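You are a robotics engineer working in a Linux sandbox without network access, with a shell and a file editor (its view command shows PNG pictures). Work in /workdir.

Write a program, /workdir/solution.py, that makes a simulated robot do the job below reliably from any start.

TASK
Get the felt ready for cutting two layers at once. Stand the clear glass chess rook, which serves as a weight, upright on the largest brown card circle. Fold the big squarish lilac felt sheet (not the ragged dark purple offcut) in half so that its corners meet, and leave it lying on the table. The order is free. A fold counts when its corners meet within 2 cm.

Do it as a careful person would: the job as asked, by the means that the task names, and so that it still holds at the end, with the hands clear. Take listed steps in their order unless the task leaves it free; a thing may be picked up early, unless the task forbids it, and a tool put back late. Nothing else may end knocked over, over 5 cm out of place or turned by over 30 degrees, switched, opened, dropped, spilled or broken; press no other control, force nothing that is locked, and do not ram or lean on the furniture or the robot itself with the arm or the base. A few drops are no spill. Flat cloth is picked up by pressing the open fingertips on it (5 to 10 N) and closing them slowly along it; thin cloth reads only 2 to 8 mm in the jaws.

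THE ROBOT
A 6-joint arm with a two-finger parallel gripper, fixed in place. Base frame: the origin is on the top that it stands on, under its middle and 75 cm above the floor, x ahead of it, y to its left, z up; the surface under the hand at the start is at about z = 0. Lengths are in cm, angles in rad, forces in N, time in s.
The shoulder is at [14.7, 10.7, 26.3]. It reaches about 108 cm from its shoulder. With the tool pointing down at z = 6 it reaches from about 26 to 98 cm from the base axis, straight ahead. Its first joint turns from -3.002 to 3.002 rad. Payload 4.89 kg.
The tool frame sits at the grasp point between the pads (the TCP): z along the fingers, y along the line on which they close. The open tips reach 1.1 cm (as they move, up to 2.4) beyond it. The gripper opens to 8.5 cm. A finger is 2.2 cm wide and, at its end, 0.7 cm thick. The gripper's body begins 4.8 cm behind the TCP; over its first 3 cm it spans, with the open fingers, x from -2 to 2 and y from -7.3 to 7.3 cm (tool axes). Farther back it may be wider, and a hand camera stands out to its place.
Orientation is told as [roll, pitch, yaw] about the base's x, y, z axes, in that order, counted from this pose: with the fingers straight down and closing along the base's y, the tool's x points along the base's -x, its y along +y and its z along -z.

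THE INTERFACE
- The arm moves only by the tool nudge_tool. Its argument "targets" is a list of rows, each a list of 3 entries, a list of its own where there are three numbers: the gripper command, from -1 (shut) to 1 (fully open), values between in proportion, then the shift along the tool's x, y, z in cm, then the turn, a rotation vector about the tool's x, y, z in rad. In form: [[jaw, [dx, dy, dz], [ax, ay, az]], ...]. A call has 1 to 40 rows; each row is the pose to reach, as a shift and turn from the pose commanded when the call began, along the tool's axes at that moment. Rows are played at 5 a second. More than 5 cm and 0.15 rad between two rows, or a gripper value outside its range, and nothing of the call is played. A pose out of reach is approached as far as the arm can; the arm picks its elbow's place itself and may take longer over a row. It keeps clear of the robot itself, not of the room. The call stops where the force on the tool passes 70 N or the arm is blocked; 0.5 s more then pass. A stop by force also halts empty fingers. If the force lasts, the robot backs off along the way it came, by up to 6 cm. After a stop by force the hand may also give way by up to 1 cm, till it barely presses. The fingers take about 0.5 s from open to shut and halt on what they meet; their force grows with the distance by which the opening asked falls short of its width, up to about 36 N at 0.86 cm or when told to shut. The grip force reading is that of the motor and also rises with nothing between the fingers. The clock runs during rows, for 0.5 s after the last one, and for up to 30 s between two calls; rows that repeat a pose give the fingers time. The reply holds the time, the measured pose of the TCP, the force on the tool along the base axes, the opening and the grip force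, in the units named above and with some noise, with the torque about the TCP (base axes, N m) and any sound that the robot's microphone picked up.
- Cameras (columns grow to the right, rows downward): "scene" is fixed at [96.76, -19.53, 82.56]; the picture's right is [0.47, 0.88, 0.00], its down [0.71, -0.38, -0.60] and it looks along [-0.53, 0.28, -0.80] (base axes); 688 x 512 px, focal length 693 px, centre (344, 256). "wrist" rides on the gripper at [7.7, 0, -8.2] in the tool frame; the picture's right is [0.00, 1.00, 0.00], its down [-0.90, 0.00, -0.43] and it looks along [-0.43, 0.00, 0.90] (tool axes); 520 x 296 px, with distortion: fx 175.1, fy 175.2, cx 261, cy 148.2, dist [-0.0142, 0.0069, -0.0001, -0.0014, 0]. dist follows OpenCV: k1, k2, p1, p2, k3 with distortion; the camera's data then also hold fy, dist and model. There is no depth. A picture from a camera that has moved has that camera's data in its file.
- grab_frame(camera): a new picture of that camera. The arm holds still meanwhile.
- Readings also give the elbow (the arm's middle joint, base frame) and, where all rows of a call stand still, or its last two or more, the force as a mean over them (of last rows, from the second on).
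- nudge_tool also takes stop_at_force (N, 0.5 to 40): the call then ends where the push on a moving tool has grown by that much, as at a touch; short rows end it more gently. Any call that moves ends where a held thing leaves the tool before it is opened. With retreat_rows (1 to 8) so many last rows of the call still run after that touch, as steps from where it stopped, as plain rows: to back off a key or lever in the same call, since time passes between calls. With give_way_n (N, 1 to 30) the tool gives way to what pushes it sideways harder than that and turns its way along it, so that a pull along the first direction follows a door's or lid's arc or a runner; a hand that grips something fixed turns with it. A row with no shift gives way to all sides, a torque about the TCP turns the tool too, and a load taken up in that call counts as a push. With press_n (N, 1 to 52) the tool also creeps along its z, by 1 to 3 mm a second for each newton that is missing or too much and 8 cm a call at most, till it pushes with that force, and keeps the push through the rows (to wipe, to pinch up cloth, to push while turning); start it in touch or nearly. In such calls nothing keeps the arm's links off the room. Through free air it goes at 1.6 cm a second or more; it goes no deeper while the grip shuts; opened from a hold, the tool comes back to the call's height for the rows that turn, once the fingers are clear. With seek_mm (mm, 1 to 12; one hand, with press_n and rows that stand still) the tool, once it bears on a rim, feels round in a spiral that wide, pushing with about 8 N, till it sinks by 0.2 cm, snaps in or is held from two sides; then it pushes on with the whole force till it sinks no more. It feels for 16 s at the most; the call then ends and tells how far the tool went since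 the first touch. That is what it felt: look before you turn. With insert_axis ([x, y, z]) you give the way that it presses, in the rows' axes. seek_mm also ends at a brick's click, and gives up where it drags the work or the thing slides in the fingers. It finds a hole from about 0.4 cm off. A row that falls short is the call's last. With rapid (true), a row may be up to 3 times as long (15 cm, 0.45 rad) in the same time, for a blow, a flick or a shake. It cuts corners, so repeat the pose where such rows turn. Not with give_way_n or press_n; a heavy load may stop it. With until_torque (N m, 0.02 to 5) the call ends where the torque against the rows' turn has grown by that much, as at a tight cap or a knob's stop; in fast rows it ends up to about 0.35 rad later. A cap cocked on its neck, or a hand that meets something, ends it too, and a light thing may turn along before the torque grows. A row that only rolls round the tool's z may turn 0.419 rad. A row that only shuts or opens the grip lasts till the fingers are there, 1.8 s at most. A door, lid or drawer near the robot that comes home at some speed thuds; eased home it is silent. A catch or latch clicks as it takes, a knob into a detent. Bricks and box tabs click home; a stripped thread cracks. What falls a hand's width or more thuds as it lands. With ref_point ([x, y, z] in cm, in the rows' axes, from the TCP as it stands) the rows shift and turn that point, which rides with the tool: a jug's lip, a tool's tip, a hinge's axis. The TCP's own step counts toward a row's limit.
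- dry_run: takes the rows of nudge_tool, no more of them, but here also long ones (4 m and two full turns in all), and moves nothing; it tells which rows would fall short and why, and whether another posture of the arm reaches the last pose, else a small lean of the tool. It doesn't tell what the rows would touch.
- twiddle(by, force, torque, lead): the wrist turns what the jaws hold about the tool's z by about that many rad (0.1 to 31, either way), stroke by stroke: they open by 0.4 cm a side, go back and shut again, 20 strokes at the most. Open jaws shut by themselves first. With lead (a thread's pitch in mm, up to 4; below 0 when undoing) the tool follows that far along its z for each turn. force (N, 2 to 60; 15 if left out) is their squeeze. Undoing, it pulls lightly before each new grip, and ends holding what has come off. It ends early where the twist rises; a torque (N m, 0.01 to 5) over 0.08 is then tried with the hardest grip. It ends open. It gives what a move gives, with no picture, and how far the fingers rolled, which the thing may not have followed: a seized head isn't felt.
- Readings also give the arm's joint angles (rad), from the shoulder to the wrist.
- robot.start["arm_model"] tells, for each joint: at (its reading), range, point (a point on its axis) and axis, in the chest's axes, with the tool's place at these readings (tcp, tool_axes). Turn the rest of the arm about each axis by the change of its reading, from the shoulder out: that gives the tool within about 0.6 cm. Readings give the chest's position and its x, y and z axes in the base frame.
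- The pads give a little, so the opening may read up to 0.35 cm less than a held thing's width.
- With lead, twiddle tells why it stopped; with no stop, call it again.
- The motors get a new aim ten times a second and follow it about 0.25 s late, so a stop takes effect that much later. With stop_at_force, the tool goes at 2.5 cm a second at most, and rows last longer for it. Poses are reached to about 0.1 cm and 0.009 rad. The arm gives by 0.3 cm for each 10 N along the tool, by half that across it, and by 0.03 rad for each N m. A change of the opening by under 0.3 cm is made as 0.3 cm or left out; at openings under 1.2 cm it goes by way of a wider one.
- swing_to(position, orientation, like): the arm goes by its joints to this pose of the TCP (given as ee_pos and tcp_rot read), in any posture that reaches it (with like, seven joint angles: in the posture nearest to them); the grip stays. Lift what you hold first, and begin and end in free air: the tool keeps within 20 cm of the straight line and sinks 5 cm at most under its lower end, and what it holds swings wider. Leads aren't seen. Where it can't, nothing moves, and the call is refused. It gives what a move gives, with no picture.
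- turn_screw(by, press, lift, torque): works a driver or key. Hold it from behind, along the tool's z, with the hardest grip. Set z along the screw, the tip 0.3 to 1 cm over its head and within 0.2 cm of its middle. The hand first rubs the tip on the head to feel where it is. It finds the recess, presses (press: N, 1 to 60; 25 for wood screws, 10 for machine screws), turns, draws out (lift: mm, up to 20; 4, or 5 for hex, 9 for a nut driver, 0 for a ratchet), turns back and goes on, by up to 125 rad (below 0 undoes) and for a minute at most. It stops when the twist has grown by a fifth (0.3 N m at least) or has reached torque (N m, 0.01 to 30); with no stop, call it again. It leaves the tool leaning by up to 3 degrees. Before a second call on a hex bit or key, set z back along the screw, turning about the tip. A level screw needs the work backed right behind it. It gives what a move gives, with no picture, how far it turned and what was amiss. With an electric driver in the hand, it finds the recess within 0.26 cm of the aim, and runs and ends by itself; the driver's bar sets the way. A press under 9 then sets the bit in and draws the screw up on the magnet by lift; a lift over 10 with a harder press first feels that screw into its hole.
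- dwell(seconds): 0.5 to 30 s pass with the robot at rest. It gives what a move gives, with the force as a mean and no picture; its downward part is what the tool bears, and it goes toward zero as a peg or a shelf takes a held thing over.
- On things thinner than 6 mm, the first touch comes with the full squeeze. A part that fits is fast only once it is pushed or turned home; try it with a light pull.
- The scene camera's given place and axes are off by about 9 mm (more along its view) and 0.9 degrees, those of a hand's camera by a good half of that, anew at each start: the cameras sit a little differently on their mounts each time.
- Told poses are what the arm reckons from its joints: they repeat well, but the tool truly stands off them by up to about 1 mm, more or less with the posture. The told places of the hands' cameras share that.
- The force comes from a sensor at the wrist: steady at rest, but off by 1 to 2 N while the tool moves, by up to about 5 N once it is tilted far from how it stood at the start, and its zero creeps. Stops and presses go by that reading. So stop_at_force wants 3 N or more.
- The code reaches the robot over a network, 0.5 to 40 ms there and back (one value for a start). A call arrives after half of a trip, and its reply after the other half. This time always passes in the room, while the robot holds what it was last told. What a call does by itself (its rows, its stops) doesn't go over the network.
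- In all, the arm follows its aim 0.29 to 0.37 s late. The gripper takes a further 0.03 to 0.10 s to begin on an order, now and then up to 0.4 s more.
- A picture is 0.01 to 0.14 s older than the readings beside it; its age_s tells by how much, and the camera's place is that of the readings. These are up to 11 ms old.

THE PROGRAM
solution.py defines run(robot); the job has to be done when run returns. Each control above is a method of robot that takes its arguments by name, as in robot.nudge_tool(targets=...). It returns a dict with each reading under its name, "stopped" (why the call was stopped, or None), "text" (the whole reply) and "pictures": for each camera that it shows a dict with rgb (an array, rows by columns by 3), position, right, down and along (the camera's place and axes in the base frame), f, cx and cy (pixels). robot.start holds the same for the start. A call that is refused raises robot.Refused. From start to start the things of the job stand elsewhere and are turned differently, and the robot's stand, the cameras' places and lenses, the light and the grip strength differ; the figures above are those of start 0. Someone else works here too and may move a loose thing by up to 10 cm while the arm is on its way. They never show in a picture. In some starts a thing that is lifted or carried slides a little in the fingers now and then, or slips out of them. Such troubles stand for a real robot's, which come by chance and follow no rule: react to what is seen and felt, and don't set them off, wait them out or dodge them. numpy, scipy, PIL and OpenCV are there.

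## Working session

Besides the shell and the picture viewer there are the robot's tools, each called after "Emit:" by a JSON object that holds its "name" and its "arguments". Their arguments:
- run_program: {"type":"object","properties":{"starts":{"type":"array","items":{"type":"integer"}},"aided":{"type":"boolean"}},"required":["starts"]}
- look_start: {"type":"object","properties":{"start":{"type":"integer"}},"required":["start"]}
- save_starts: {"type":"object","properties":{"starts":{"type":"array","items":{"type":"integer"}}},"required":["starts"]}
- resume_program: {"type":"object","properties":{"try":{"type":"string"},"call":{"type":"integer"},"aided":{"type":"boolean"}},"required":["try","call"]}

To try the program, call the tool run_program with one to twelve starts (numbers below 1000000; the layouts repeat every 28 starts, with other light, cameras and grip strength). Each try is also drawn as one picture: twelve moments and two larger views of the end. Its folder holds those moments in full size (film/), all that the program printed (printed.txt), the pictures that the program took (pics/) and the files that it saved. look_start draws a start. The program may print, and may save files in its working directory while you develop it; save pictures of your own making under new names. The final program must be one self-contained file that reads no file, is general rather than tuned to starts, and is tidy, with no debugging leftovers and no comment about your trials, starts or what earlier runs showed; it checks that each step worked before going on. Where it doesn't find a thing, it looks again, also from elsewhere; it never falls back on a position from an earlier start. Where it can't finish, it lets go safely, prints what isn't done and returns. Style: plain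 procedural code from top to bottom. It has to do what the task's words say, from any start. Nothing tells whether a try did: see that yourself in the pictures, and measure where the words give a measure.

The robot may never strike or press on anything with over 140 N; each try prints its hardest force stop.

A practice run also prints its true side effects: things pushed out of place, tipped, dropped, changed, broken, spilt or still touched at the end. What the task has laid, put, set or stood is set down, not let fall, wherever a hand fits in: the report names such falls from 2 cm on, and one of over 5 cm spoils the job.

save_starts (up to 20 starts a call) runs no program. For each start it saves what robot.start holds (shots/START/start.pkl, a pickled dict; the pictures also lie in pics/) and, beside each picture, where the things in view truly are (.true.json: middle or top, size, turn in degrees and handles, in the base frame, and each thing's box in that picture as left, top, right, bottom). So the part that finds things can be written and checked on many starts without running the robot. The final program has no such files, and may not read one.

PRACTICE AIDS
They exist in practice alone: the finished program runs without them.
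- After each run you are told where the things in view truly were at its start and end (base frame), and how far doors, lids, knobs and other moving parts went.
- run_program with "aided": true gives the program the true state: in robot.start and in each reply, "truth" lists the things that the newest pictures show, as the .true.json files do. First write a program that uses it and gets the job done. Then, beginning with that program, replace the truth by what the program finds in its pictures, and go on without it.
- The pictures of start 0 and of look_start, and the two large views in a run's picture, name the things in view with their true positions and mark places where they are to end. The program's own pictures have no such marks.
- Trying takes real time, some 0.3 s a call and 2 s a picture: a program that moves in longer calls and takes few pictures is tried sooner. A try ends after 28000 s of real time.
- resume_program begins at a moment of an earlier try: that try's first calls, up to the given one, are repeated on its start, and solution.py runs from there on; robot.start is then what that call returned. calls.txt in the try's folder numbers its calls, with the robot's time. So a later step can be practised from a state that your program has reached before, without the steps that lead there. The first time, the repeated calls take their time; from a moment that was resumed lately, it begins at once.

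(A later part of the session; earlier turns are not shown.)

```bash
cd /workdir && wc -l src/p*.py && cat src/p0_head.py src/p1_cam.py src/p2_fold.py
```

```text
   34 src/p0_head.py
  315 src/p1_cam.py
   99 src/p2_fold.py
   69 src/p3_arm.py
  130 src/p4_rook.py
  205 src/p5_do.py
  852 total
"""Stand the glass rook on the large card circle, then fold the lilac felt in half.

Lengths are in cm, angles in rad; the table top is the plane z = 0 of the base frame.
"""
from itertools import permutations, product
from operator import itemgetter

import cv2
import numpy as np
from scipy import ndimage
from scipy.optimize import least_squares
from scipy.spatial import cKDTree
from scipy.spatial.transform import Rotation

UP = np.array([0.0, 0.0, 1.0])
FINGERS_DOWN = np.diag([-1.0, 1.0, -1.0])
FULL_OPEN = 8.5
SHUT_TIPS = 2.4        # how far the shut fingers reach beyond the TCP
HALF_FINGER = 1.1
CLEAR_HEIGHT = 12.5    # of the TCP, for moves across the work

# Foot, stem and crown of the rook as spheroids:
# place along its axis, radius, half height, and weight in a match.
ROOK_PARTS = ((-1.65, 1.38, 0.85, 0.32), (0.1, 0.65, 0.7, 0.23), (1.8, 1.02, 0.65, 0.45))
CROWN = ROOK_PARTS[-1][0]
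ROOK_MIDDLE = 2.55     # height of its middle when it stands
LYING_MIDDLE = 1.35    # and when it lies on its side
ROOK_SCORE = 0.24      # least score of a match that counts as the rook
ROOK_OPENING = 5.5

FELT_TOP = 0.15
PLEAT = 0.5            # by which a pinch shortens an edge and draws its middle in
HUMP = 3.6             # usual height of the rounded fold
FOLD_LIMIT = 2.0       # allowed gap between corners


# ---------------------------------------------------------------- geometry and cameras

def unit(vectors):
    return vectors / np.maximum(np.linalg.norm(vectors, axis=-1, keepdims=True), 1e-9)


def heading(angle):
    return np.stack([np.cos(angle), np.sin(angle)], -1)


def bearing(vector):
    return float(np.arctan2(vector[1], vector[0]))


def turned(points, angle):
    """Points of the plane, turned about the origin."""
    x, y = np.moveaxis(np.asarray(points, float), -1, 0)
    return np.stack([x * np.cos(angle) - y * np.sin(angle),
                     x * np.sin(angle) + y * np.cos(angle)], -1)


def at_height(points, z):
    points = np.asarray(points, float)[..., :2]
    return np.concatenate([points, np.broadcast_to(z, points.shape[:-1])[..., None]], -1)


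def grid(centre, reach, step):
    offsets = np.arange(-reach, reach + step / 2, step)
    return np.stack(np.meshgrid(offsets, offsets, indexing="ij"), -1) + centre[:2]


def area_of(polygon):
    return cv2.contourArea(polygon.astype(np.float32))


def distorted(pic, x, y):
    if pic.get("dist") is None:
        return x, y
    k1, k2, p1, p2, k3 = pic["dist"]
    r2 = x * x + y * y
    gain = 1 + r2 * (k1 + r2 * (k2 + r2 * k3))
    return (x * gain + 2 * p1 * x * y + p2 * (r2 + 2 * x * x),
            y * gain + 2 * p2 * x * y + p1 * (r2 + 2 * y * y))


def camera_axes(pic):
    return np.array([pic["right"], pic["down"], pic["along"]], float)


def project(pic, points):
    """Pixels (column, row) of points in the base frame."""
    local = (points - pic["position"]) @ camera_axes(pic).T
    depth = np.maximum(local[..., 2], 0.5)
    x, y = distorted(pic, local[..., 0] / depth, local[..., 1] / depth)
    return np.stack([pic["cx"] + pic["f"] * x, pic["cy"] + pic.get("fy", pic["f"]) * y], -1)


def on_plane(pic, pixels, z=FELT_TOP):
    """Where the rays through these pixels meet the level plane at height z."""
    seen_x = (pixels[..., 0] - pic["cx"]) / pic["f"]
    seen_y = (pixels[..., 1] - pic["cy"]) / pic.get("fy", pic["f"])
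    x, y = seen_x, seen_y
    for _ in range(4):
        bent_x, bent_y = distorted(pic, x, y)
        x, y = x + seen_x - bent_x, y + seen_y - bent_y
    rays = np.stack([x, y, np.ones_like(x)], -1) @ camera_axes(pic)
    length = (z - pic["position"][2]) / np.minimum(rays[..., 2:], -0.02)
    return pic["position"][:2] + rays[..., :2] * length


def remounted(pic, mount):
    """The picture with its camera shifted by mount[:3] and turned by mount[3:], in its own axes."""
    axes = camera_axes(pic)
    right, down, along = Rotation.from_rotvec(mount[3:]).as_matrix().T @ axes
    return dict(pic, position=pic["position"] + mount[:3] @ axes,
                right=right, down=down, along=along)


def sample(image, pixels):
    return ndimage.map_coordinates(image, [pixels[..., 1], pixels[..., 0]], order=1, mode="nearest")


def analysed(pic, on_hand):
    """The picture with its colour maps and with the mask of what the fingers leave in view."""
    rgb = cv2.GaussianBlur(np.asarray(pic["rgb"], np.float32), (0, 0), 0.8)
    red, green, blue = np.moveaxis(np.log(rgb + 4), -1, 0)
    clear = np.zeros(red.shape, bool)
    clear[3:-3, 3:-3] = True
    if on_hand:
        fingers = (rgb.max(-1) < 85) & (red + blue - 2 * green < 0.3)
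        fingers[:int(0.56 * len(fingers))] = False
        fingers = ndimage.binary_opening(fingers, iterations=2)
        clear &= ~ndimage.binary_dilation(fingers, iterations=7)
    # "purple" hardly depends on brightness or on a warm or cold light: wood reads about -0.1,
    # brown card 0.05, the lilac felt 0.55 and dark purple felt 0.85.
    return dict(pic, position=np.asarray(pic["position"], float), smooth=rgb,
                purple=red + blue - 2 * green, cool=blue - red, clear=clear.astype(np.float32))


# ---------------------------------------------------------------- the flat felt

def felt_border(pic):
    """The pixels round the largest lilac patch that is big enough to be the sheet, or None."""
    lilac = (pic["purple"] > 0.3) & (pic["cool"] > -0.25) & (pic["smooth"].max(-1) > 30)
    lilac = ndimage.binary_opening(lilac).astype(np.uint8)
    best, best_area = None, 60.0
    for contour in cv2.findContours(lilac, cv2.RETR_EXTERNAL, cv2.CHAIN_APPROX_NONE)[0]:
        if len(contour) < 80:
            continue
        inside = cv2.drawContours(np.zeros_like(lilac), [contour], 0, 1, -1) > 0
        purple, cool = np.median(pic["purple"][inside]), np.median(pic["cool"][inside])
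        border = contour[:, 0].astype(float)
        shape = on_plane(pic, border).astype(np.float32)
        area = cv2.contourArea(shape)
        compact = area > 0.75 * cv2.contourArea(cv2.convexHull(shape))
        if compact and purple < 0.7 and purple + cool > 0.36 and best_area < area < 900:
            best, best_area = border, area
    return best


def felt_edge(pic):
    """Sub-pixel points on the felt's border, and which of them are not cut off or hidden."""
    border = felt_border(pic)
    if border is None:
        return None
    border = ndimage.gaussian_filter1d(border, 1.0, axis=0, mode="wrap")
    along = ndimage.gaussian_filter1d(border, 2.0, axis=0, order=1, mode="wrap")
    outward = turned(unit(along), np.pi / 2)
    steps = np.linspace(-3, 3, 13)
    across = border[:, None] + outward[:, None] * steps[:, None]
    tint = sample(np.asarray(pic["rgb"], np.float32) @ np.float32([1, -2, 1]), across)
    inner, outer = tint[:, :2].mean(1, keepdims=True), tint[:, -2:].mean(1, keepdims=True)
    share = np.clip((tint - outer) / np.maximum(inner - outer, 1), 0, 1).mean(1)
    edge = border + outward * ((share - 0.5) * 6.5)[:, None]
    return edge, (sample(pic["clear"], border) > 0.99) & ((inner - outer)[:, 0] > 12)


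def felt_middle(pics):
    """The middle of the felt in the picture that shows the most of it, or None."""
    shapes = [on_plane(pic, border).astype(np.float32) for pic in pics
              if (border := felt_border(pic)) is not None]
    if not shapes:
        return None
    moments = cv2.moments(max(shapes, key=cv2.contourArea))
    return np.array([moments["m10"], moments["m01"]]) / moments["m00"]


def off_curve(points, curve):
    """Distances of points from a finely sampled closed curve, and its nearest samples."""
    nearest = cKDTree(curve).query(points)[1]
    normals = turned(unit(np.roll(curve, -2, 0) - np.roll(curve, 2, 0)), -np.pi / 2)
    return np.sum((points - curve[nearest]) * normals[nearest], -1), nearest


def fit_mount(pics):
    """The correction of the hand camera's mount that makes its views of the flat felt agree,
    and the typical distance that is left between them."""
    views = [(pic, *edge) for pic in pics if (edge := felt_edge(pic)) is not None]
    expected = np.array([0.4, 0.4, 0.4, 0.008, 0.008, 0.008])
    mount = np.zeros(6)
    if len(views) < 3:
        return mount, np.inf

    def gaps(mount):
        curves = [on_plane(remounted(pic, mount), edge) for pic, edge, _ in views]
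        found = []
        for i, j in permutations(range(len(views)), 2):
            gap, nearest = off_curve(curves[i][views[i][2]][::5], curves[j])
            found.append(gap * views[j][2][nearest])
        return np.concatenate(found)

    for tolerance in (0.5, 0.12):
        mount = least_squares(lambda m: np.r_[0.2 * m / expected, tolerance * np.tanh(gaps(m) / tolerance)],
                              mount, x_scale=expected, max_nfev=15).x
    return mount, np.percentile(np.abs(gaps(mount)), 80)


def flat_outline(pic):
    """The outline of the felt, counter-clockwise in even steps; None unless all of it is in view."""
    edge = felt_edge(pic)
    if edge is None or edge[1].mean() < 0.97:
        return None
    curve = on_plane(pic, edge[0])
    if cv2.contourArea(curve.astype(np.float32), True) < 0:
        curve = curve[::-1]
    curve = np.vstack([curve, curve[:1]])
    run = np.r_[0, np.cumsum(np.linalg.norm(np.diff(curve, axis=0), axis=1))]
    even = np.arange(0, run[-1] - 0.05, 0.1)
    return np.stack([np.interp(even, run, curve[:, k]) for k in (0, 1)], -1)


def sheet_corners(outline):
    """The corners that span the largest quadrilateral, counter-clockwise. Blur rounds them off,
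    so each is taken where the stretches of outline before and after it would cross."""
    tree = cKDTree(outline)
    picks = np.sort(tree.query(cv2.boxPoints(cv2.minAreaRect(outline.astype(np.float32))))[1])
    for k in list(range(4)) * 2:
        diagonal = outline[picks[(k + 1) % 4]] - outline[picks[k - 1]]
        picks[k] = np.argmax(outline @ turned(diagonal, -np.pi / 2))
    corners = outline[picks]
    for k in list(range(4)) * 2:
        stretches = outline[(tree.query(corners[k])[1] + np.outer([-1, 1], range(6, 24))) % len(outline)]
        normals = np.array([np.linalg.svd(part - part.mean(0))[2][1] for part in stretches])
        if abs(np.linalg.det(normals)) > 0.4:
            corners[k] = np.linalg.solve(normals, np.sum(normals * stretches.mean(1), 1))
    return corners


# ---------------------------------------------------------------- the card circle

def find_card(pic):
    """Centre and radius of the largest brown disc in view, or None."""
    step = 0.25
    aim = on_plane(pic, np.array([pic["cx"], pic["cy"]]), 0.0)
    places = grid(aim, 50, step)
    pixels = project(pic, at_height(places, 0.0))
    purple, cool = (ndimage.gaussian_filter(sample(pic[name], pixels), 1.0)
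                    for name in ("purple", "cool"))
    warm = (cool < -0.38) & (sample(pic["clear"], pixels) > 0.5)
    if not warm.any():
        return None
    discs = []
    for margin in (0.06, 0.09, 0.12):
        brown = warm & (purple > np.median(purple[warm]) + margin) & (purple < 0.25)
        depth = ndimage.distance_transform_edt(ndimage.binary_fill_holes(brown)) * step
        peaks = (depth > 3.0) & (depth == ndimage.maximum_filter(depth, 25))
        discs += [fit_disc(pic, centre, radius) for centre, radius in zip(places[peaks], depth[peaks])]
    return max((disc for disc in discs if disc), key=lambda disc: disc[1], default=None)


def fit_disc(pic, centre, radius):
    """Refine a guessed disc on its dark-to-light rim; None if the rim is not a circle."""
    spokes = heading(np.linspace(0, 2 * np.pi, 90, endpoint=False))
    green = np.log(pic["smooth"][..., 1] + 4)
    for reach in (2.5, 2.0, 1.2, 0.6):
        radii = radius + np.arange(-reach, reach, 0.05)
        pixels = project(pic, at_height(centre + spokes[:, None] * radii[:, None], 0.0))
        rise = ndimage.gaussian_filter1d(sample(green, pixels), 3, axis=1, order=1)
        rise *= (sample(pic["clear"], pixels) > 0.99) & (sample(pic["cool"], pixels) < -0.3)
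        rim = (centre + spokes * radii[rise.argmax(1), None])[rise.max(1) > 0.006]
        if len(rim) < 30:
            return None
        fit = least_squares(lambda c: np.linalg.norm(rim - c[:2], axis=1) - c[2],
                            [*centre, radius], loss="cauchy", f_scale=0.2)
        centre, radius = fit.x[:2], fit.x[2]
    return (centre, radius) if np.sum(np.abs(fit.fun) < 0.25) > 0.55 * len(spokes) else None


# ---------------------------------------------------------------- the glass rook

def line_maps(pic):
    """Four maps: the strength (0 to 1) of thin lines and edges, that times the cosine and the sine
    of twice their normal's angle, and where the colour is not that of felt, card or table.
    Faint lines count nearly as much as bold ones, since glass shows only faintly."""
    image = np.log(pic["smooth"] + 10)
    image -= cv2.GaussianBlur(image, (0, 0), 3.0)
    down, right = np.gradient(image, axis=(0, 1))
    xx, yy, xy = (cv2.GaussianBlur(values.sum(-1), (0, 0), 0.8)
                  for values in (right * right, down * down, right * down))
    bare = (pic["purple"] > 0.25) & (pic["cool"] < 0.3) | (pic["cool"] < -0.3)
    grain = np.percentile((xx + yy)[bare], 35) if bare.any() else 1.0
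    lines = np.dstack([xx + yy, xx - yy, 2 * xy]) / (xx + yy + 6 * grain + 1e-9)[..., None]
    return (np.dstack([lines, ~bare]) * pic["clear"][..., None]).astype(np.float32)


def rook_match(pic, maps, middles, axis):
    """How well a rook with this axis at each of these places explains the lines of the picture,
    and how much of it would be in view. Lines round its parts speak for it; lines that all run one
    way, lines beside it and foreign colours speak against it."""
    ring = heading(np.linspace(0, 2 * np.pi, 20, endpoint=False))
    score = seen = 0.0
    for offset, radius, half, weight in ROOK_PARTS:
        centres = (middles + axis * offset)[:, None]
        sight = unit(centres - pic["position"])
        side = unit(np.cross(sight, pic["down"]))
        outward = side * ring[:, :1] + np.cross(sight, side) * ring[:, 1:]
        spoke = radius ** 2 * outward + (half ** 2 - radius ** 2) * (outward @ axis)[..., None] * axis
        rim = centres + spoke / np.sqrt(np.sum(spoke * outward, -1, keepdims=True))
        pixels = project(pic, rim).astype(np.float32)
        away = project(pic, rim + radius * outward).astype(np.float32) - pixels
        *band, beside = (cv2.remap(maps, pixels + share * away, None, cv2.INTER_LINEAR)
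                         for share in (-0.3, 0.0, 0.3, 0.8))
        busy, cos2, sin2, _ = np.moveaxis(sum(band) / 3, -1, 0)
        x, y = np.moveaxis(unit(away), -1, 0)
        around = cos2 * (x * x - y * y) + sin2 * 2 * x * y
        score += weight * (np.mean(busy + 1.2 * (around - beside[..., 0]), 1)
                           - 0.7 * np.hypot(cos2.mean(1), sin2.mean(1))
                           - 0.8 * band[0][..., 3].mean(1) ** 2)
        seen += weight * cv2.remap(pic["clear"], pixels, None, cv2.INTER_LINEAR).mean(1)
    return score, seen


def rook_matches(pics, near, reach, lying=False):
    """The three best matches (score, middle, axis from foot to crown) within reach of a place."""
    maps = [line_maps(pic) for pic in pics]

    def scored(places, angles):
        middles = at_height(places.reshape(-1, 2), LYING_MIDDLE if lying else ROOK_MIDDLE)
        matches = []
        for axis in at_height(heading(angles), -0.1) if lying else [UP]:
            score, seen = np.sum([rook_match(*view, middles, axis) for view in zip(pics, maps)], 0)
            score /= np.maximum(seen, 0.7 * len(pics))
            matches += [(value, middle, axis) for value, middle in zip(score, middles)]
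        return matches

    rough = scored(grid(near, reach, 0.6 if lying else 0.4), np.arange(14) * np.pi / 7)
    found = []
    while rough and len(found) < 3:
        _, middle, axis = max(rough, key=itemgetter(0))
        fine = scored(grid(middle, 0.5, 0.0625), bearing(axis) + np.linspace(-0.24, 0.24, 7))
        found.append(max(fine, key=itemgetter(0)))
        rough = [match for match in rough if np.abs(match[1] - middle).max() > 3.0]
    return sorted(found, key=itemgetter(0), reverse=True)


# ---------------------------------------------------------------- the folded felt

def sheet_model(outline):
    """The flat sheet: its corners and a map of the signed distance from its outline.

    The corners are ordered so that 1 is to go onto 0 and 2 onto 3. That brings together the two
    opposite sides that are most alike in length, the one farther from the robot on top."""
    corners = sheet_corners(outline)
    sides = np.linalg.norm(np.roll(corners, -1, 0) - corners, axis=1)
    if abs(sides[0] - sides[2]) < abs(sides[1] - sides[3]):
        corners = np.roll(corners, 1, 0)
    if np.linalg.norm(corners[1] + corners[2]) < np.linalg.norm(corners[0] + corners[3]):
        corners = np.roll(corners, 2, 0)
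    places = grid(corners.mean(0), 30, 0.15)
    return {"corners": corners, "area": area_of(outline), "origin": places[0, 0], "step": 0.15,
            "distance": off_curve(places, outline)[0].T}


def outside_sheet(sheet, points):
    return sample(sheet["distance"], (points - sheet["origin"]) / sheet["step"])


def slid_corners(sheet, slide):
    """Where the corners would lie if the sheet were still flat, but shifted and turned by slide."""
    pivot = sheet["corners"][[0, 3]].mean(0)
    return pivot + slide[:2] + turned(sheet["corners"] - pivot, slide[2])


def outside_fold(sheet, shape, feet, leans):
    """How far lines of sight (foot + height * lean) pass outside of the folded sheet.

    shape: the lower layer's slide (3), the upper layer's two corners (3 each), the height of the
    rounded fold at both ends (2), how straight the upper layer climbs to it there (2), and how far
    the middle of the pinched edge is drawn in. Also gives each line's distance from that edge."""
    flat, spread = sheet["corners"], slid_corners(sheet, shape[:3])
    tips, humps, straight = shape[3:9].reshape(2, 3), shape[9:11], shape[11:13]
    lower = outside_sheet(sheet, flat[0] + turned(feet + FELT_TOP * leans - spread[0], -shape[2]))

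    back = spread[1:3] - tips[:, :2]
    crest = tips[:, :2] + back / 2 - 0.85 * humps[:, None] * unit(back)
    climb = np.linalg.norm(crest - tips[:, :2], axis=1)
    edge = tips[1, :2] - tips[0, :2]
    z = np.ones(len(feet))
    for _ in range(5):
        spots = feet + z[:, None] * leans - tips[0, :2]
        share, inward = spots @ edge / (edge @ edge), spots @ turned(unit(edge), -np.pi / 2)
        blend = np.clip(np.stack([1 - share, share], -1), 0, 1)
        part = np.clip(inward / (blend @ climb), 0, 1) * np.pi / 2
        lift = blend @ (humps - tips[:, 2]) * np.sin(part) ** (2 - np.minimum(blend @ straight, 1.2))
        z = blend @ tips[:, 2] + lift
    flat_edge = flat[2] - flat[1]
    inward = np.sign(inward) * np.hypot(inward, lift) - shape[13] * 2 * blend.min(1)
    share = 0.5 + (share - 0.5) * np.interp(
        inward, [0, 9], [1, np.linalg.norm(edge) / np.linalg.norm(flat_edge)])
    upper = outside_sheet(sheet, flat[1] + np.outer(share, flat_edge)
                          + np.outer(inward, turned(unit(flat_edge), np.pi / 2)))

    away, radius = turned(unit(crest[1] - crest[0]), -np.pi / 2), blend @ humps / 2
    beyond = (feet + radius[:, None] * leans - crest[0]) @ away / np.hypot(1, leans @ away) - radius
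    return np.maximum(np.minimum(lower, upper), beyond), inward


def fit_fold(sheet, pics, slide, doubt):
    """Fit both layers to the outlines in these pictures, given the lower layer's last known slide
    and how far off that may be. Gives the shape and the share of the outline that it explains."""
    edges = [(pic, edge[0][edge[1]][::2]) for pic in pics if (edge := felt_edge(pic)) is not None]
    if len(edges) < 2:
        return None, 0.0
    feet = np.vstack([on_plane(pic, pixels, 0.0) for pic, pixels in edges])
    leans = np.vstack([on_plane(pic, pixels, 1.0) for pic, pixels in edges]) - feet
    width = np.linalg.norm(sheet["corners"][2] - sheet["corners"][1])
    usual = [HUMP, HUMP, 0.5, 0.5, PLEAT]

    def misfit(shape, tolerance, weights):
        spread, tips = slid_corners(sheet, shape[:3]), shape[3:9].reshape(2, 3)
        diagonals = np.linalg.norm(spread[[2, 1]] - tips[:, :2], axis=1)
        unusual = np.r_[(shape[:3] - slide) * [1, 1, 15] / doubt,
                        (np.linalg.norm(tips[1] - tips[0]) - width + PLEAT) / 0.3,
                        (diagonals[0] - diagonals[1]) / 0.5, (tips[:, 2] - 0.3) / 0.25,
                        (shape[9:] - usual) / [0.8, 0.8, 0.4, 0.4, 0.1]]
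        gaps = outside_fold(sheet, shape, feet, leans)[0]
        return np.r_[0.15 * unusual, weights * tolerance * np.arctan(gaps / tolerance)]

    def refined(shape, tolerance, weights=1.0):
        return least_squares(misfit, shape, args=(tolerance, weights), max_nfev=25)

    spread = slid_corners(sheet, slide)
    near, far = spread[[0, 3]].mean(0), spread[1:3].mean(0)
    fits = []
    for short, skew in product((-2.0, 1.0, 4.0, 8.0), (-0.07, 0.07)):
        way = turned(unit(far - near), skew)
        tips = spread[1:3] - np.outer((2 * spread[1:3] - near - far) @ way - short, way)
        fits.append(refined(np.r_[slide, at_height(tips, 0.4).ravel(), usual], 0.6))
    shape = min(fits, key=lambda fit: fit.cost).x
    weights = np.interp(outside_fold(sheet, shape, feet, leans)[1], [3, 9], [1.0, 0.15])
    shape = refined(shape, 0.2, weights).x
    return shape, np.mean(np.abs(outside_fold(sheet, shape, feet, leans)[0]) * weights < 0.25)
```

```bash
cd /workdir && cat src/p3_arm.py src/p4_rook.py
```

```text
# ---------------------------------------------------------------- moving and looking

def orientation(yaw=0.0, pitch=0.0):
    """Tool axes; at yaw 0 a positive pitch points the fingers back toward the robot."""
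    return Rotation.from_euler("xyz", [0.0, pitch, yaw]).as_matrix() @ FINGERS_DOWN


def tool_pose(arm):
    reading = arm["reading"]
    axes = Rotation.from_euler("xyz", reading["tcp_rot"]).as_matrix() @ FINGERS_DOWN
    return np.array(reading["ee_pos"], float), axes


def has_reached(arm, place, axes):
    now, frame = tool_pose(arm)
    return np.linalg.norm(now - place) < 0.6 and Rotation.from_matrix(frame.T @ axes).magnitude() < 0.06


def follow(arm, stations, step=4.0, hold=0, **options):
    """Move through stations (place, axes, opening), step cm a row; False if stopped on the way."""
    poses = [(*tool_pose(arm), arm["opening"])]
    for next_place, next_axes, next_opening in stations:
        place, axes, opening = poses[-1]
        shift, widen = next_place - place, next_opening - opening
        turn = Rotation.from_matrix(axes.T @ next_axes).as_rotvec()
        count = np.ceil(max(np.linalg.norm(shift) / step, abs(widen) / step,
                            np.linalg.norm(turn) / min(0.1 * step, 0.13), 1))
        poses += [(place + share * shift, axes @ Rotation.from_rotvec(share * turn).as_matrix(),
                   opening + share * widen) for share in np.arange(1, count + 1) / count]
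    poses += poses[-1:] * hold
    for first in range(1, len(poses), 40):
        batch = poses[first:first + 40]
        origin, frame = tool_pose(arm)
        rows = [[float(np.clip(2 * opening / FULL_OPEN - 1, -1, 1)),
                 (frame.T @ (place - origin)).tolist(),
                 Rotation.from_matrix(frame.T @ axes).as_rotvec().tolist()]
                for place, axes, opening in batch]
        arm["reading"] = arm["robot"].nudge_tool(targets=rows, **options)
        arm["opening"] = batch[-1][2]
        if arm["reading"]["stopped"]:
            return False
    return True


def move(arm, place=None, axes=None, opening=None, **options):
    """Move straight to one pose; what is left out stays as it is."""
    now = (*tool_pose(arm), arm["opening"])
    station = [old if new is None else new for new, old in zip((place, axes, opening), now)]
    return follow(arm, [station], **options)


def rise(arm, height, step=2.0):
    place = tool_pose(arm)[0]
    return place[2] > height - 0.3 or move(arm, at_height(place, height), step=step)


def look(arm):
    """A new picture of the hand camera, with the mount's correction applied."""
    pic = arm["robot"].grab_frame(camera="wrist")["pictures"]["wrist"]
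    return remounted(analysed(pic, True), arm["mount"])


def look_from(arm, place, height, yaw=0.0, pitch=0.0):
    """Take the open hand to a pose, going up first, and take a picture there."""
    rise(arm, min(height, CLEAR_HEIGHT))
    move(arm, at_height(place, height), orientation(yaw, pitch), FULL_OPEN, hold=1)
    return look(arm)


def look_down_on(arm, place, height=20.0):
    return look_from(arm, place + [8.0, 0.0], height, pitch=0.3)


def lookouts():
    """Places round the robot to search from."""
    return list(52.0 * heading(np.array([0.0, 0.55, -0.55, -1.1, 1.1])))


def locate_felt(arm, guess):
    """The middle of the felt, sought first at the guess and then round the robot; or None."""
    for place, height in [(guess, 22.0)] + [(place, 30.0) for place in lookouts()]:
        middle = None if place is None else felt_middle([look_down_on(arm, place, height)])
        if middle is not None:
            return middle
    return None


def survey(arm, place):
    """Pictures of a place and its surroundings: from above, from both sides and from the front."""
    return [look_down_on(arm, place),
            look_from(arm, place + [0.0, -4.0], 15.0, yaw=1.57),
            look_from(arm, place + [-14.0, 0.0], 19.0, pitch=0.3),
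            look_from(arm, place + [0.0, 4.0], 15.0, yaw=-1.57)]


# ---------------------------------------------------------------- standing the rook on the card

def locate_card(arm, pics):
    """The largest card circle in these pictures, else in new ones from round the robot; or None."""
    discs = [disc for pic in pics if (disc := find_card(pic))]
    if not discs:
        discs = [disc for place in lookouts() if (disc := find_card(look_down_on(arm, place, 30.0)))]
    return max(discs, key=itemgetter(1), default=None)


def close_ups(arm, place):
    """Two slanting views of a place; glass shows best at a slant."""
    return [look_from(arm, place[:2] - 3.5 * heading(yaw), CLEAR_HEIGHT - 1, yaw, -0.25)
            for yaw in (-0.7, 0.2)]


def rook_in(pics, place, reach):
    """Middle and axis of the rook, standing or lying, if these close-ups show it; or None."""
    match = rook_matches(pics, place, reach)[0]
    if match[0] < 1.4 * ROOK_SCORE:
        match = max(match, rook_matches(pics, place, reach, lying=True)[0], key=itemgetter(0))
    return match[1:] if match[0] > ROOK_SCORE else None


def locate_rook(arm, pics, place):
    """Go through the likely places in a survey until a close look shows the rook; or None."""
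    for lying in (False, True):
        for score, middle, _ in rook_matches(pics, place, 30.0, lying):
            if score > 0.5 * ROOK_SCORE and (rook := rook_in(close_ups(arm, middle), middle, 5.0)):
                return rook
    return None


def crown_pose(crown, yaw, pitch, lying):
    """The tool's pose for holding the rook's crown at a place; a lying rook is held at the tips."""
    axes = orientation(yaw, pitch)
    return crown - axes[:, 2] * (1.8 if lying else 0.1), axes


def grip_rook(arm, middle, axis, yaw, pitch):
    """Go down round the crown, looking again on the way, and shut; True if the crown is held."""
    lying = axis[2] < 0.5
    above = at_height(middle, CLEAR_HEIGHT)
    follow(arm, [(above, orientation(share * yaw, pitch), ROOK_OPENING) for share in (0.5, 1.0)])
    for gap in (3.0, 0.0):
        place, axes = crown_pose(middle + CROWN * axis, yaw, pitch, lying)
        if not follow(arm, [(place + up * UP, axes, ROOK_OPENING) for up in (gap + 3.0, gap)],
                      step=0.5, stop_at_force=4):
            return False
        score, middle, _ = rook_matches([look(arm)], middle, 0.0 if lying else gap, lying)[0]
        if score < ROOK_SCORE:
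            return False
    move(arm, opening=0.0, step=1.5, hold=2)
    return 1.5 < arm["reading"]["opening"] < 2.5


def let_go(arm):
    """Lower what the hand may hold until it stands, then open and go up."""
    if arm["opening"] == 0.0 and arm["reading"]["opening"] > 1.0:
        for force in (4, 3):
            move(arm, at_height(tool_pose(arm)[0], 3.5), step=0.2, stop_at_force=force)
    move(arm, opening=max(arm["opening"], ROOK_OPENING), step=1.0)
    rise(arm, CLEAR_HEIGHT)


def carry_rook(arm, rook, goal, felt):
    """Take the rook to the goal, low over felt and card, and set it down on its foot; True if it
    was held all the way. A lying rook is turned upright there, with the wrist over the felt."""
    middle, axis = rook
    lying = axis[2] < 0.5
    if lying:
        yaw, end_yaw = np.clip(bearing(-axis), -2.9, 2.7), bearing(felt - goal)
        pitch, way_pitch, end_pitch = -0.3, 0.3, 1.3
    else:
        yaw = end_yaw = pitch = way_pitch = end_pitch = 0.0
    lane = felt - goal
    on_lane = goal + lane * np.clip(0.7 * (middle[:2] - goal) @ lane / (lane @ lane), 0, 1)
    route = [(*crown_pose(at_height(place, ROOK_MIDDLE + CROWN + 1.5), *angles, lying), 0.0)
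             for place, *angles in ((middle, yaw, way_pitch), (on_lane, yaw / 2, way_pitch),
                                    (goal, end_yaw, way_pitch), (goal, end_yaw, end_pitch))]
    carried = grip_rook(arm, middle, axis, yaw, pitch) and follow(arm, route, step=1.5)
    let_go(arm)
    return carried


def rook_stands_on_card(arm, card):
    """Look whether the rook stands upright near the middle of the card."""
    card = find_card(look_from(arm, card[0] + [3.0, 0.0], 15.0))
    rook = card and rook_in(close_ups(arm, card[0]), card[0], 4.0)
    return bool(rook) and rook[1][2] > 0.5 and np.linalg.norm(rook[0][:2] - card[0]) < 2.0


def stand_rook(arm, felt, pics=None):
    """Stand the rook on the largest card circle; gives that circle, or None if it didn't work."""
    for shift in ((0, 0), (-5, 0), (-12, 3), (6, 3), (-5, -5), (-12, 0), (0, 6), (0, 0)):
        pics = pics or survey(arm, felt + shift)
        card = locate_card(arm, pics)
        rook = card and locate_rook(arm, pics, 0.7 * felt + 0.3 * card[0])
        if rook and carry_rook(arm, rook, card[0], felt) and rook_stands_on_card(arm, card):
            return card
        pics = None
    return None
```

```bash
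cd /workdir && cat src/p5_do.py; ls dev; cat dev/hook.py dev/keys.py dev/inject.py
```

```text
# ---------------------------------------------------------------- folding the felt

def whole_outline(arm, felt):
    """The outline of the felt as it lies now, seen from above; or None."""
    for height in (20.0, 22.0, 28.0):
        pic = look_down_on(arm, felt, height)
        outline = flat_outline(pic)
        if outline is not None:
            return outline
        felt = locate_felt(arm, felt_middle([pic]))
        if felt is None:
            break
    return None


def sheet_is_there(arm, sheet):
    """Look whether the flat sheet still lies as it was measured."""
    pic = look(arm)
    edge = felt_edge(pic)
    return (edge is not None and edge[1].sum() > 50
            and np.mean(np.abs(outside_sheet(sheet, on_plane(pic, edge[0][edge[1]]))) < 0.5) > 0.8)


def tips_pose(tips, yaw, pitch):
    axes = orientation(yaw, pitch)
    return tips - SHUT_TIPS * axes[:, 2], axes


def pinch(arm, place, axes, width, force):
    """From above this pose, press the fingertips on the felt and shut; True if felt is held."""
    move(arm, opening=width)
    move(arm, place + 0.8 * UP, step=1.5)
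    move(arm, place - UP, step=0.2, stop_at_force=3)
    press = {"press_n": force, "insert_axis": (axes.T @ -UP).tolist()}
    move(arm, hold=3, **press)
    if not move(arm, opening=0.0, step=0.3, hold=5, **press):
        move(arm, hold=5, **press)
    return arm["reading"]["opening"] > 0.07


def turn_over(arm, sheet, effort):
    """Pinch the middle of the far edge and lay it on the near edge. With more effort (0 to 1) the
    pinch is wider, firmer and farther in. True if the felt stayed in the fingers to the end.

    The hand leans outward at first, as far as the arm reaches, and inward at the end, so that it
    turns with the edge and doesn't shove the sheet along."""
    near, far = sheet["corners"][[0, 3]].mean(0), sheet["corners"][1:3].mean(0)
    yaw, width = bearing(far - near), 3.0 + 0.5 * effort
    for lean in (0.7, 0.55, 0.4, 0.2):
        inset = 0.8 + 0.6 * effort + HALF_FINGER * np.cos(lean)
        begin = at_height(far - inset * heading(yaw), HALF_FINGER * np.sin(lean))
        place, axes = tips_pose(begin, yaw, lean)
        above = place + at_height(0.5 * heading(yaw), 4.0)
        move(arm, above, axes, FULL_OPEN, hold=1)
        if has_reached(arm, above, axes):
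            break
    else:
        return False
    if not sheet_is_there(arm, sheet):
        return False

    arc = []
    for angle in np.linspace(0.1, np.pi, 30):
        tips = begin + (at_height(near, 3.0) - begin) * (1 - np.cos(angle)) / 2
        tips[2] += 0.44 * np.linalg.norm(far - near) * np.sin(angle)
        arc.append((*tips_pose(tips, yaw, np.interp(angle, [0, 1.6], [lean, -0.45])), 0.0))
    held = pinch(arm, place, axes, width, 7 + 2 * effort) and follow(arm, arc, step=2.5)
    move(arm, opening=width, step=0.6)
    rise(arm, 9.5, step=1.0)
    return held


def measure_fold(arm, sheet, slide, doubt):
    """The shape of the folded sheet from views of both pairs of corners, or None if unclear."""
    for height in (8.5, 11.0):
        spread = slid_corners(sheet, slide)
        near, far = spread[[0, 3]].mean(0), spread[1:3].mean(0)
        yaw = bearing(far - near)
        pics = [look_from(arm, place + turned(offset, yaw), height, yaw) for place, offset in
                ((spread[0], (6.5, -2.5)), (spread[3], (6.5, 4.0)), (near, (3.0, 0.0)))]
        shape, explained = fit_fold(sheet, pics, slide, doubt)
        if explained > 0.85:
            return shape
        middle = felt_middle(pics)
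        if middle is not None:
            slide = slide + np.r_[middle - (0.76 * near + 0.24 * far), 0.0]
        doubt = 3.0
    return None


def corner_gaps(sheet, shape):
    """From each lower corner to the upper one that should meet it."""
    return shape[3:9].reshape(2, 3) - at_height(slid_corners(sheet, shape[:3])[[0, 3]], FELT_TOP)


def widest_gap(sheet, shape):
    return np.linalg.norm(corner_gaps(sheet, shape), axis=1).max()


def upper_layer(sheet, shape):
    """The middle of the upper layer's free edge, and the bearing and distance of the fold from it."""
    edge = shape[3:9].reshape(2, 3)[:, :2].mean(0)
    back = slid_corners(sheet, shape[:3])[1:3].mean(0) - edge
    return edge, bearing(back), np.linalg.norm(back) / 2


def best_shift(sheet, shape):
    """The shift of the upper edge, toward the fold and sideways, that leaves the larger gap least.
    Sideways, the layer can only swing about the middle of the fold."""
    edge, yaw, length = upper_layer(sheet, shape)
    shifts = grid(np.zeros(2), 6.0, 0.05).reshape(-1, 2)
    levers = shape[3:9].reshape(2, 3)[:, :2] - edge - length * heading(yaw)
    moves = (shifts[:, :1, None] * heading(yaw)
             + shifts[:, 1:, None] / length * turned(levers, -np.pi / 2))
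    gaps = np.linalg.norm(corner_gaps(sheet, shape) + at_height(moves, 0.0), axis=-1)
    return shifts[np.argmin(np.sum(gaps ** 6, 1))]


def stroke(arm, sheet, shape, shift):
    """Shift the upper layer with the open fingertips, which dent it but stay off the lower one."""
    edge, yaw, length = upper_layer(sheet, shape)
    begin = edge + heading(yaw) * length / 2
    move(arm, at_height(begin, 8.0), orientation(yaw), 7.5)
    if move(arm, at_height(begin, 2.5), step=1.0):
        move(arm, at_height(begin + turned(shift * [1.0, 0.5], yaw), 2.5),
             orientation(yaw - shift[1] / length), step=0.3)
    rise(arm, 8.5, step=1.0)


def match_corners(arm, sheet):
    """Stroke the upper layer until the corners meet with room to spare.
    Gives the wider gap that is left, or None if no fold can be made out."""
    shape = measure_fold(arm, sheet, np.zeros(3), 1.5)
    wanted, extra = np.zeros(2), np.zeros(2)
    for count, spare in enumerate(np.linspace(0.36, 0.1, 12)):
        if shape is None or widest_gap(sheet, shape) < FOLD_LIMIT - spare:
            break
        # A stroke goes a little too far, for the felt springs back, and farther if the last one
        # fell short. The first one also flattens the fold, which by itself pushes the edge on.
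        before, wanted = wanted, best_shift(sheet, shape)
        extra = np.where(wanted * before > 0, np.clip(extra + 0.6 * wanted, -1.5, 1.5), 0.0)
        shift = wanted + np.sign(wanted) * [0.2, 0.05] + extra + [0.0 if count else 0.9, 0.0]
        stroke(arm, sheet, shape, np.clip(shift, -3.0, 3.0))
        shape = measure_fold(arm, sheet, shape[:3], 0.2)
    return None if shape is None else widest_gap(sheet, shape)


def fold_felt(arm, felt):
    """Fold the sheet in half, anew whenever it lies flat again.
    Gives the wider gap between its corners; that is infinite without a fold."""
    sheet = None
    for effort in (0.0, 0.0, 0.5, 1.0, 0.5, 1.0, 0.0, 1.0):
        outline = whole_outline(arm, felt)
        if outline is None:
            break
        if sheet is None or area_of(outline) > 0.85 * sheet["area"]:
            sheet, felt = sheet_model(outline), outline.mean(0)
            if not turn_over(arm, sheet, effort):
                continue
        gap = match_corners(arm, sheet)
        if gap is not None:
            return gap
    return np.inf


# ---------------------------------------------------------------- the job

def first_survey(arm):
    """Find the felt, survey it and calibrate the hand camera on it.
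    Gives the felt's middle and the survey's pictures, or None twice."""
    felt = felt_middle([analysed(pic, name == "wrist")
                        for name, pic in arm["robot"].start["pictures"].items()])
    for _ in range(3):
        felt = locate_felt(arm, felt)
        if felt is not None:
            pics = survey(arm, felt)
            mount, disagreement = fit_mount(pics)
            if disagreement < 0.2:
                arm["mount"] = mount
                return felt, [remounted(pic, mount) for pic in pics]
    return None, None


def run(robot):
    arm = {"robot": robot, "reading": robot.start, "opening": FULL_OPEN, "mount": np.zeros(6)}
    card, gap = None, np.inf
    try:
        felt, pics = first_survey(arm)
        # The rook goes first, because it may be standing on the felt.
        if felt is not None:
            card = stand_rook(arm, felt, pics)
        if card:
            gap = fold_felt(arm, felt)
            if not rook_stands_on_card(arm, card):
                card = stand_rook(arm, felt)
    except robot.Refused as refusal:
        print("The robot refused a move:", refusal)
    let_go(arm)
    move(arm, at_height(tool_pose(arm)[0], 22.0), orientation(), FULL_OPEN)
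    print("The rook stands on the large card circle." if card
          else "Not done: the rook is not standing on the large card circle.")
    print(f"The felt is folded; its corners meet within {gap:.1f} cm." if gap < FOLD_LIMIT
          else "Not done: the felt is not folded with its corners meeting.")
a.png
ax.pkl
c1.py
c2.py
common.py
ds.py
e1.py
e2.py
e3.py
e4.py
e5.py
e6.py
e7.py
e8.py
e9.py
hook.py
inject.py
keys.py
last.py
lastw.py
lib0.py
lr.py
lr2.py
mont.py
ov0.png
ov12.png
ov18.png
ov24.png
ov6.png
runrook.py
sh1.py
sh2.py
sh3.py
sh4.py
sh5.py
sh6.py
sheet.py
st.py
t1.py
t2.py
t3.py
t4.py
t5.py
t6.py
t7.py
t8.py
t9.py


# ---- dev hooks
import pickle
np.set_printoptions(precision=2,suppress=True,linewidth=200)
DATA=[];STACK=['run']
def _wrap(name,show=None):
    f=globals()[name]
    def g(*a,**k):
        STACK.append(name)
        try: r=f(*a,**k)
        finally: STACK.pop()
        if show:
            t=show(r,*a,**k)
            if t: print(t,end=' | ')
        return r
    globals()[name]=g
def _pic(p): return {k:v for k,v in p.items() if k not in('smooth','purple','cool','clear')}
_wrap('look',lambda r,arm:DATA.append(('/'.join(STACK),_pic(r))))
for n in('survey','close_ups','whole_outline','measure_fold'): _wrap(n)
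_wrap('fit_mount',lambda r,p:'cal %.2f'%r[1])
_wrap('rook_matches',lambda r,p,near,reach,lying=False:'%s%.2f%s'%('L' if lying else 'R',r[0][0],'/%.2f'%r[1][0] if reach>9 else '')+('@%.1f,%.1f'%tuple(r[0][1][:2]) if reach>3 else ''))
_wrap('grip_rook',lambda r,arm,*a:'grip %s %.2f'%(r,arm['reading']['opening']))
_wrap('follow',lambda r,arm,st,*a,**k:(not r and 'stop_at_force' not in k) and 'STOP %s %s %s'%(STACK[-1],arm['reading']['ee_pos'],arm['reading']['stopped'][:60]))
_wrap('rook_stands_on_card',lambda r,*a:'oncard %s'%r)
_wrap('sheet_is_there',lambda r,*a:not r and 'SHEET MOVED')
_wrap('turn_over',lambda r,*a:'turn %s'%r)
_wrap('fit_fold',lambda r,sh,*a:'fit None' if r[0] is None else 'q%.2f %s'%(r[1],np.linalg.norm(corner_gaps(sh,r[0]),axis=1)))
_wrap('stroke',lambda r,arm,sh,shape,s:'st %s'%s)
_wrap('pinch',lambda r,arm,*a:'pinch %.2f'%arm['reading']['opening'])
_wrap('has_reached',lambda r,*a:not r and 'UNREACHED')
_run=run
def run(robot):
    try: _run(robot)
    finally: pickle.dump(DATA,open('looks.pkl','wb'))
KEYS={-1896.89: 0, 611.12: 1, -2699.28: 2, -4490.88: 3, -2690.78: 4, 802.76: 5, -159.53: 6, -1592.97: 7, -1050.03: 8, 2896.85: 9, -2219.54: 10, -2656.19: 11, 4021.3: 12, -2796.93: 13, 4104.99: 14, -3553.4: 15, 2701.12: 16, 4003.72: 17, -252.47: 18, -2067.01: 19, 1115.8: 20, 4466.47: 21, 4022.51: 22, 1741.38: 23, 127.25: 24, 1998.79: 25, -2957.82: 26, 2381.63: 27, -3166.42: 100, -2288.55: 101, 743.23: 102, 2855.15: 103, -2205.89: 104, -2749.52: 105, 2300.56: 106, -1373.16: 107, 3951.18: 108, -2587.12: 109, 2039.16: 110, 4218.62: 111, 2166.57: 112, -3048.95: 113, 2143.16: 114, -2563.3: 115, 3023.51: 116, 942.81: 117, 2880.33: 118, 774.6: 119}

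_wrap('carry_rook')
_follow=follow; DONE=set(); CASE={}
def follow(arm,st,*a,**k):
    if not CASE:
        e=arm['robot'].start['ee_pos']; CASE.update(CASES[KEYS[min(KEYS,key=lambda x:abs(x-e[0]-100*e[1]))]]); print(CASE)
    if STACK[-1]=='carry_rook' and len(st)>=3 and 'top' in CASE and 'top' not in DONE:
        DONE.add('top'); x,y,yaw,pitch=CASE['top']; g=st[-1][0][:2]+[x,y]
        rise(arm,6.2); move(arm,at_height(g,6.2),orientation(yaw,0)); move(arm,axes=orientation(yaw,pitch)); return False
    if STACK[-1]=='turn_over' and len(st)>20 and 'lose' in CASE and 'lose' not in DONE:
        DONE.add('lose'); _follow(arm,st[:CASE['lose']],*a,**k); return False
    return _follow(arm,st,*a,**k)
```

```bash
cd /workdir && ls runs | tail -3; ls runs/017; d=$(ls -d runs/017/*27*); ls $d; cat $d/printed.txt; tail -60 $d/calls.txt | cut -c1-220
```

```text
017_start24
017_start26
017_start27
dev
pics
runs
shots
solution.py
src
start0ls: cannot access 'runs/017': No such file or directory
ls: cannot access 'runs/017/*27*': No such file or directory
cat: /printed.txt: No such file or directory
tail: cannot open '/calls.txt' for reading: No such file or directory
```

```bash
cd /workdir && d=runs/017_start27; ls $d; ls $d/pics | wc -l; cat $d/printed.txt; tail -40 $d/calls.txt | cut -c1-260; cat dev/last.py dev/lastw.py dev/mont.py
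```

```text
calls.txt
film
film.png
looks.pkl
pics
printed.txt
solution.py
134
{'top': (24, -5, -1.6, 0.9), 'lose': 28}
cal 0.05 | R0.43/0.02@72.0,3.7 | R0.45@72.0,3.7 | R0.55 | R0.59 | grip True 2.04 | R0.18/0.00@63.7,-3.1 | R0.08@63.9,-3.2 | L0.44@63.5,-5.0 | L0.59 | L0.44 | grip True 2.11 | R0.52@39.9,-0.0 | oncard True | pinch 0.44 | turn False | q1.00 [0.8  5.96] | st [-1.95 -2.15] | q1.00 [0.9  2.81] | st [-0.84 -1.57] | q1.00 [0.72 2.87] | st [-1.48 -2.06] | q1.00 [0.69 2.93] | st [-1.95 -2.45] | q1.00 [0.78 2.7 ] | st [-2.21 -2.35] | q1.00 [0.94 2.54] | st [-2.05 -2.35] | q1.00 [0.98 2.5 ] | st [-2.05 -2.3 ] | q1.00 [1.01 2.43] | st [-1.95 -2.3 ] | q1.00 [1.07 2.32] | st [-1.85 -2.25] | q1.00 [1.02 2.34] | st [-1.95 -2.25] | q1.00 [1.1  2.17] | st [-1.85 -2.15] | q1.00 [1.15 2.06] | st [-1.75 -2.15] | q1.00 [1.23 1.98] | R0.52@39.7,-0.1 | oncard True | The rook stands on the large card circle.
The felt is folded; its corners meet within 2.0 cm.
169 278.1 s nudge_tool
170 280.0 s nudge_tool
171 282.2 s nudge_tool
172 284.3 s nudge_tool
173 285.8 s nudge_tool
174 285.8 s grab_frame
175 288.1 s nudge_tool
176 288.1 s grab_frame
177 289.8 s nudge_tool
178 289.9 s grab_frame
179 292.8 s nudge_tool
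180 294.7 s nudge_tool
181 297.0 s nudge_tool
182 299.0 s nudge_tool
183 300.5 s nudge_tool
184 300.6 s grab_frame
185 302.8 s nudge_tool
186 302.9 s grab_frame
187 304.6 s nudge_tool
188 304.6 s grab_frame
189 307.9 s nudge_tool
190 309.8 s nudge_tool
191 311.8 s nudge_tool
192 313.7 s nudge_tool
193 315.2 s nudge_tool
194 315.2 s grab_frame
195 317.5 s nudge_tool
196 317.5 s grab_frame
197 319.2 s nudge_tool
198 319.2 s grab_frame
199 322.8 s nudge_tool
200 324.5 s nudge_tool
201 324.5 s grab_frame
202 326.7 s nudge_tool
203 326.8 s grab_frame
204 327.9 s nudge_tool
205 327.9 s grab_frame
206 328.9 s nudge_tool
207 329.7 s nudge_tool
208 331.4 s nudge_tool
import sys,glob,cv2,numpy as np
n=int(sys.argv[1]); box=eval(sys.argv[2]) if len(sys.argv)>2 else (250,230,620,500)
d=sorted(glob.glob('/workdir/runs/*'))[-1]
W=sorted(glob.glob(d+'/pics/*wrist.png'))[-n:]; C=sorted(glob.glob(d+'/pics/*scene.png'))[-n:]
w=min(520,1700//n)
def rs(i): return cv2.resize(i,(w,int(i.shape[0]*w/i.shape[1])),interpolation=cv2.INTER_AREA)
cv2.imwrite('/workdir/dev/a.png',np.vstack([np.hstack([rs(cv2.imread(f)) for f in W]),np.hstack([rs(cv2.imread(f)[box[1]:box[3],box[0]:box[2]]) for f in C])]))
import sys,glob,cv2,numpy as np
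n=int(sys.argv[1]); pre=sys.argv[2] if len(sys.argv)>2 else sorted(glob.glob('/workdir/runs/*'))[-1].split('/')[-1][:3]
rows=[]
w=min(520,1700//n)
for d in sorted(glob.glob(f'/workdir/runs/{pre}_*')):
    W=sorted(glob.glob(d+'/pics/*wrist.png'))[-n:]
    r=np.hstack([cv2.resize(cv2.imread(f),(w,int(296*w/520)),interpolation=cv2.INTER_AREA) for f in W]); cv2.putText(r,d.split('/')[-1],(3,14),0,.5,(0,255,255),1); rows.append(r)
cv2.imwrite('/workdir/dev/a.png',np.vstack(rows))
import sys,cv2,numpy as np
cols=int(sys.argv[1]); sc=float(sys.argv[2]); fs=sys.argv[3:]
ims=[cv2.imread(f) for f in fs]
h=max(i.shape[0] for i in ims); w=max(i.shape[1] for i in ims)
rows=-(-len(ims)//cols); M=np.zeros((rows*h,cols*w,3),np.uint8)
for k,i in enumerate(ims):
    i=i.copy(); cv2.putText(i,fs[k].split('/')[-1],(3,14),0,.45,(0,255,255),1)
    M[k//cols*h:k//cols*h+i.shape[0],k%cols*w:k%cols*w+i.shape[1]]=i
cv2.imwrite('/workdir/dev/a.png',cv2.resize(M,None,fx=sc,fy=sc,interpolation=cv2.INTER_AREA if sc<1 else cv2.INTER_CUBIC))
```

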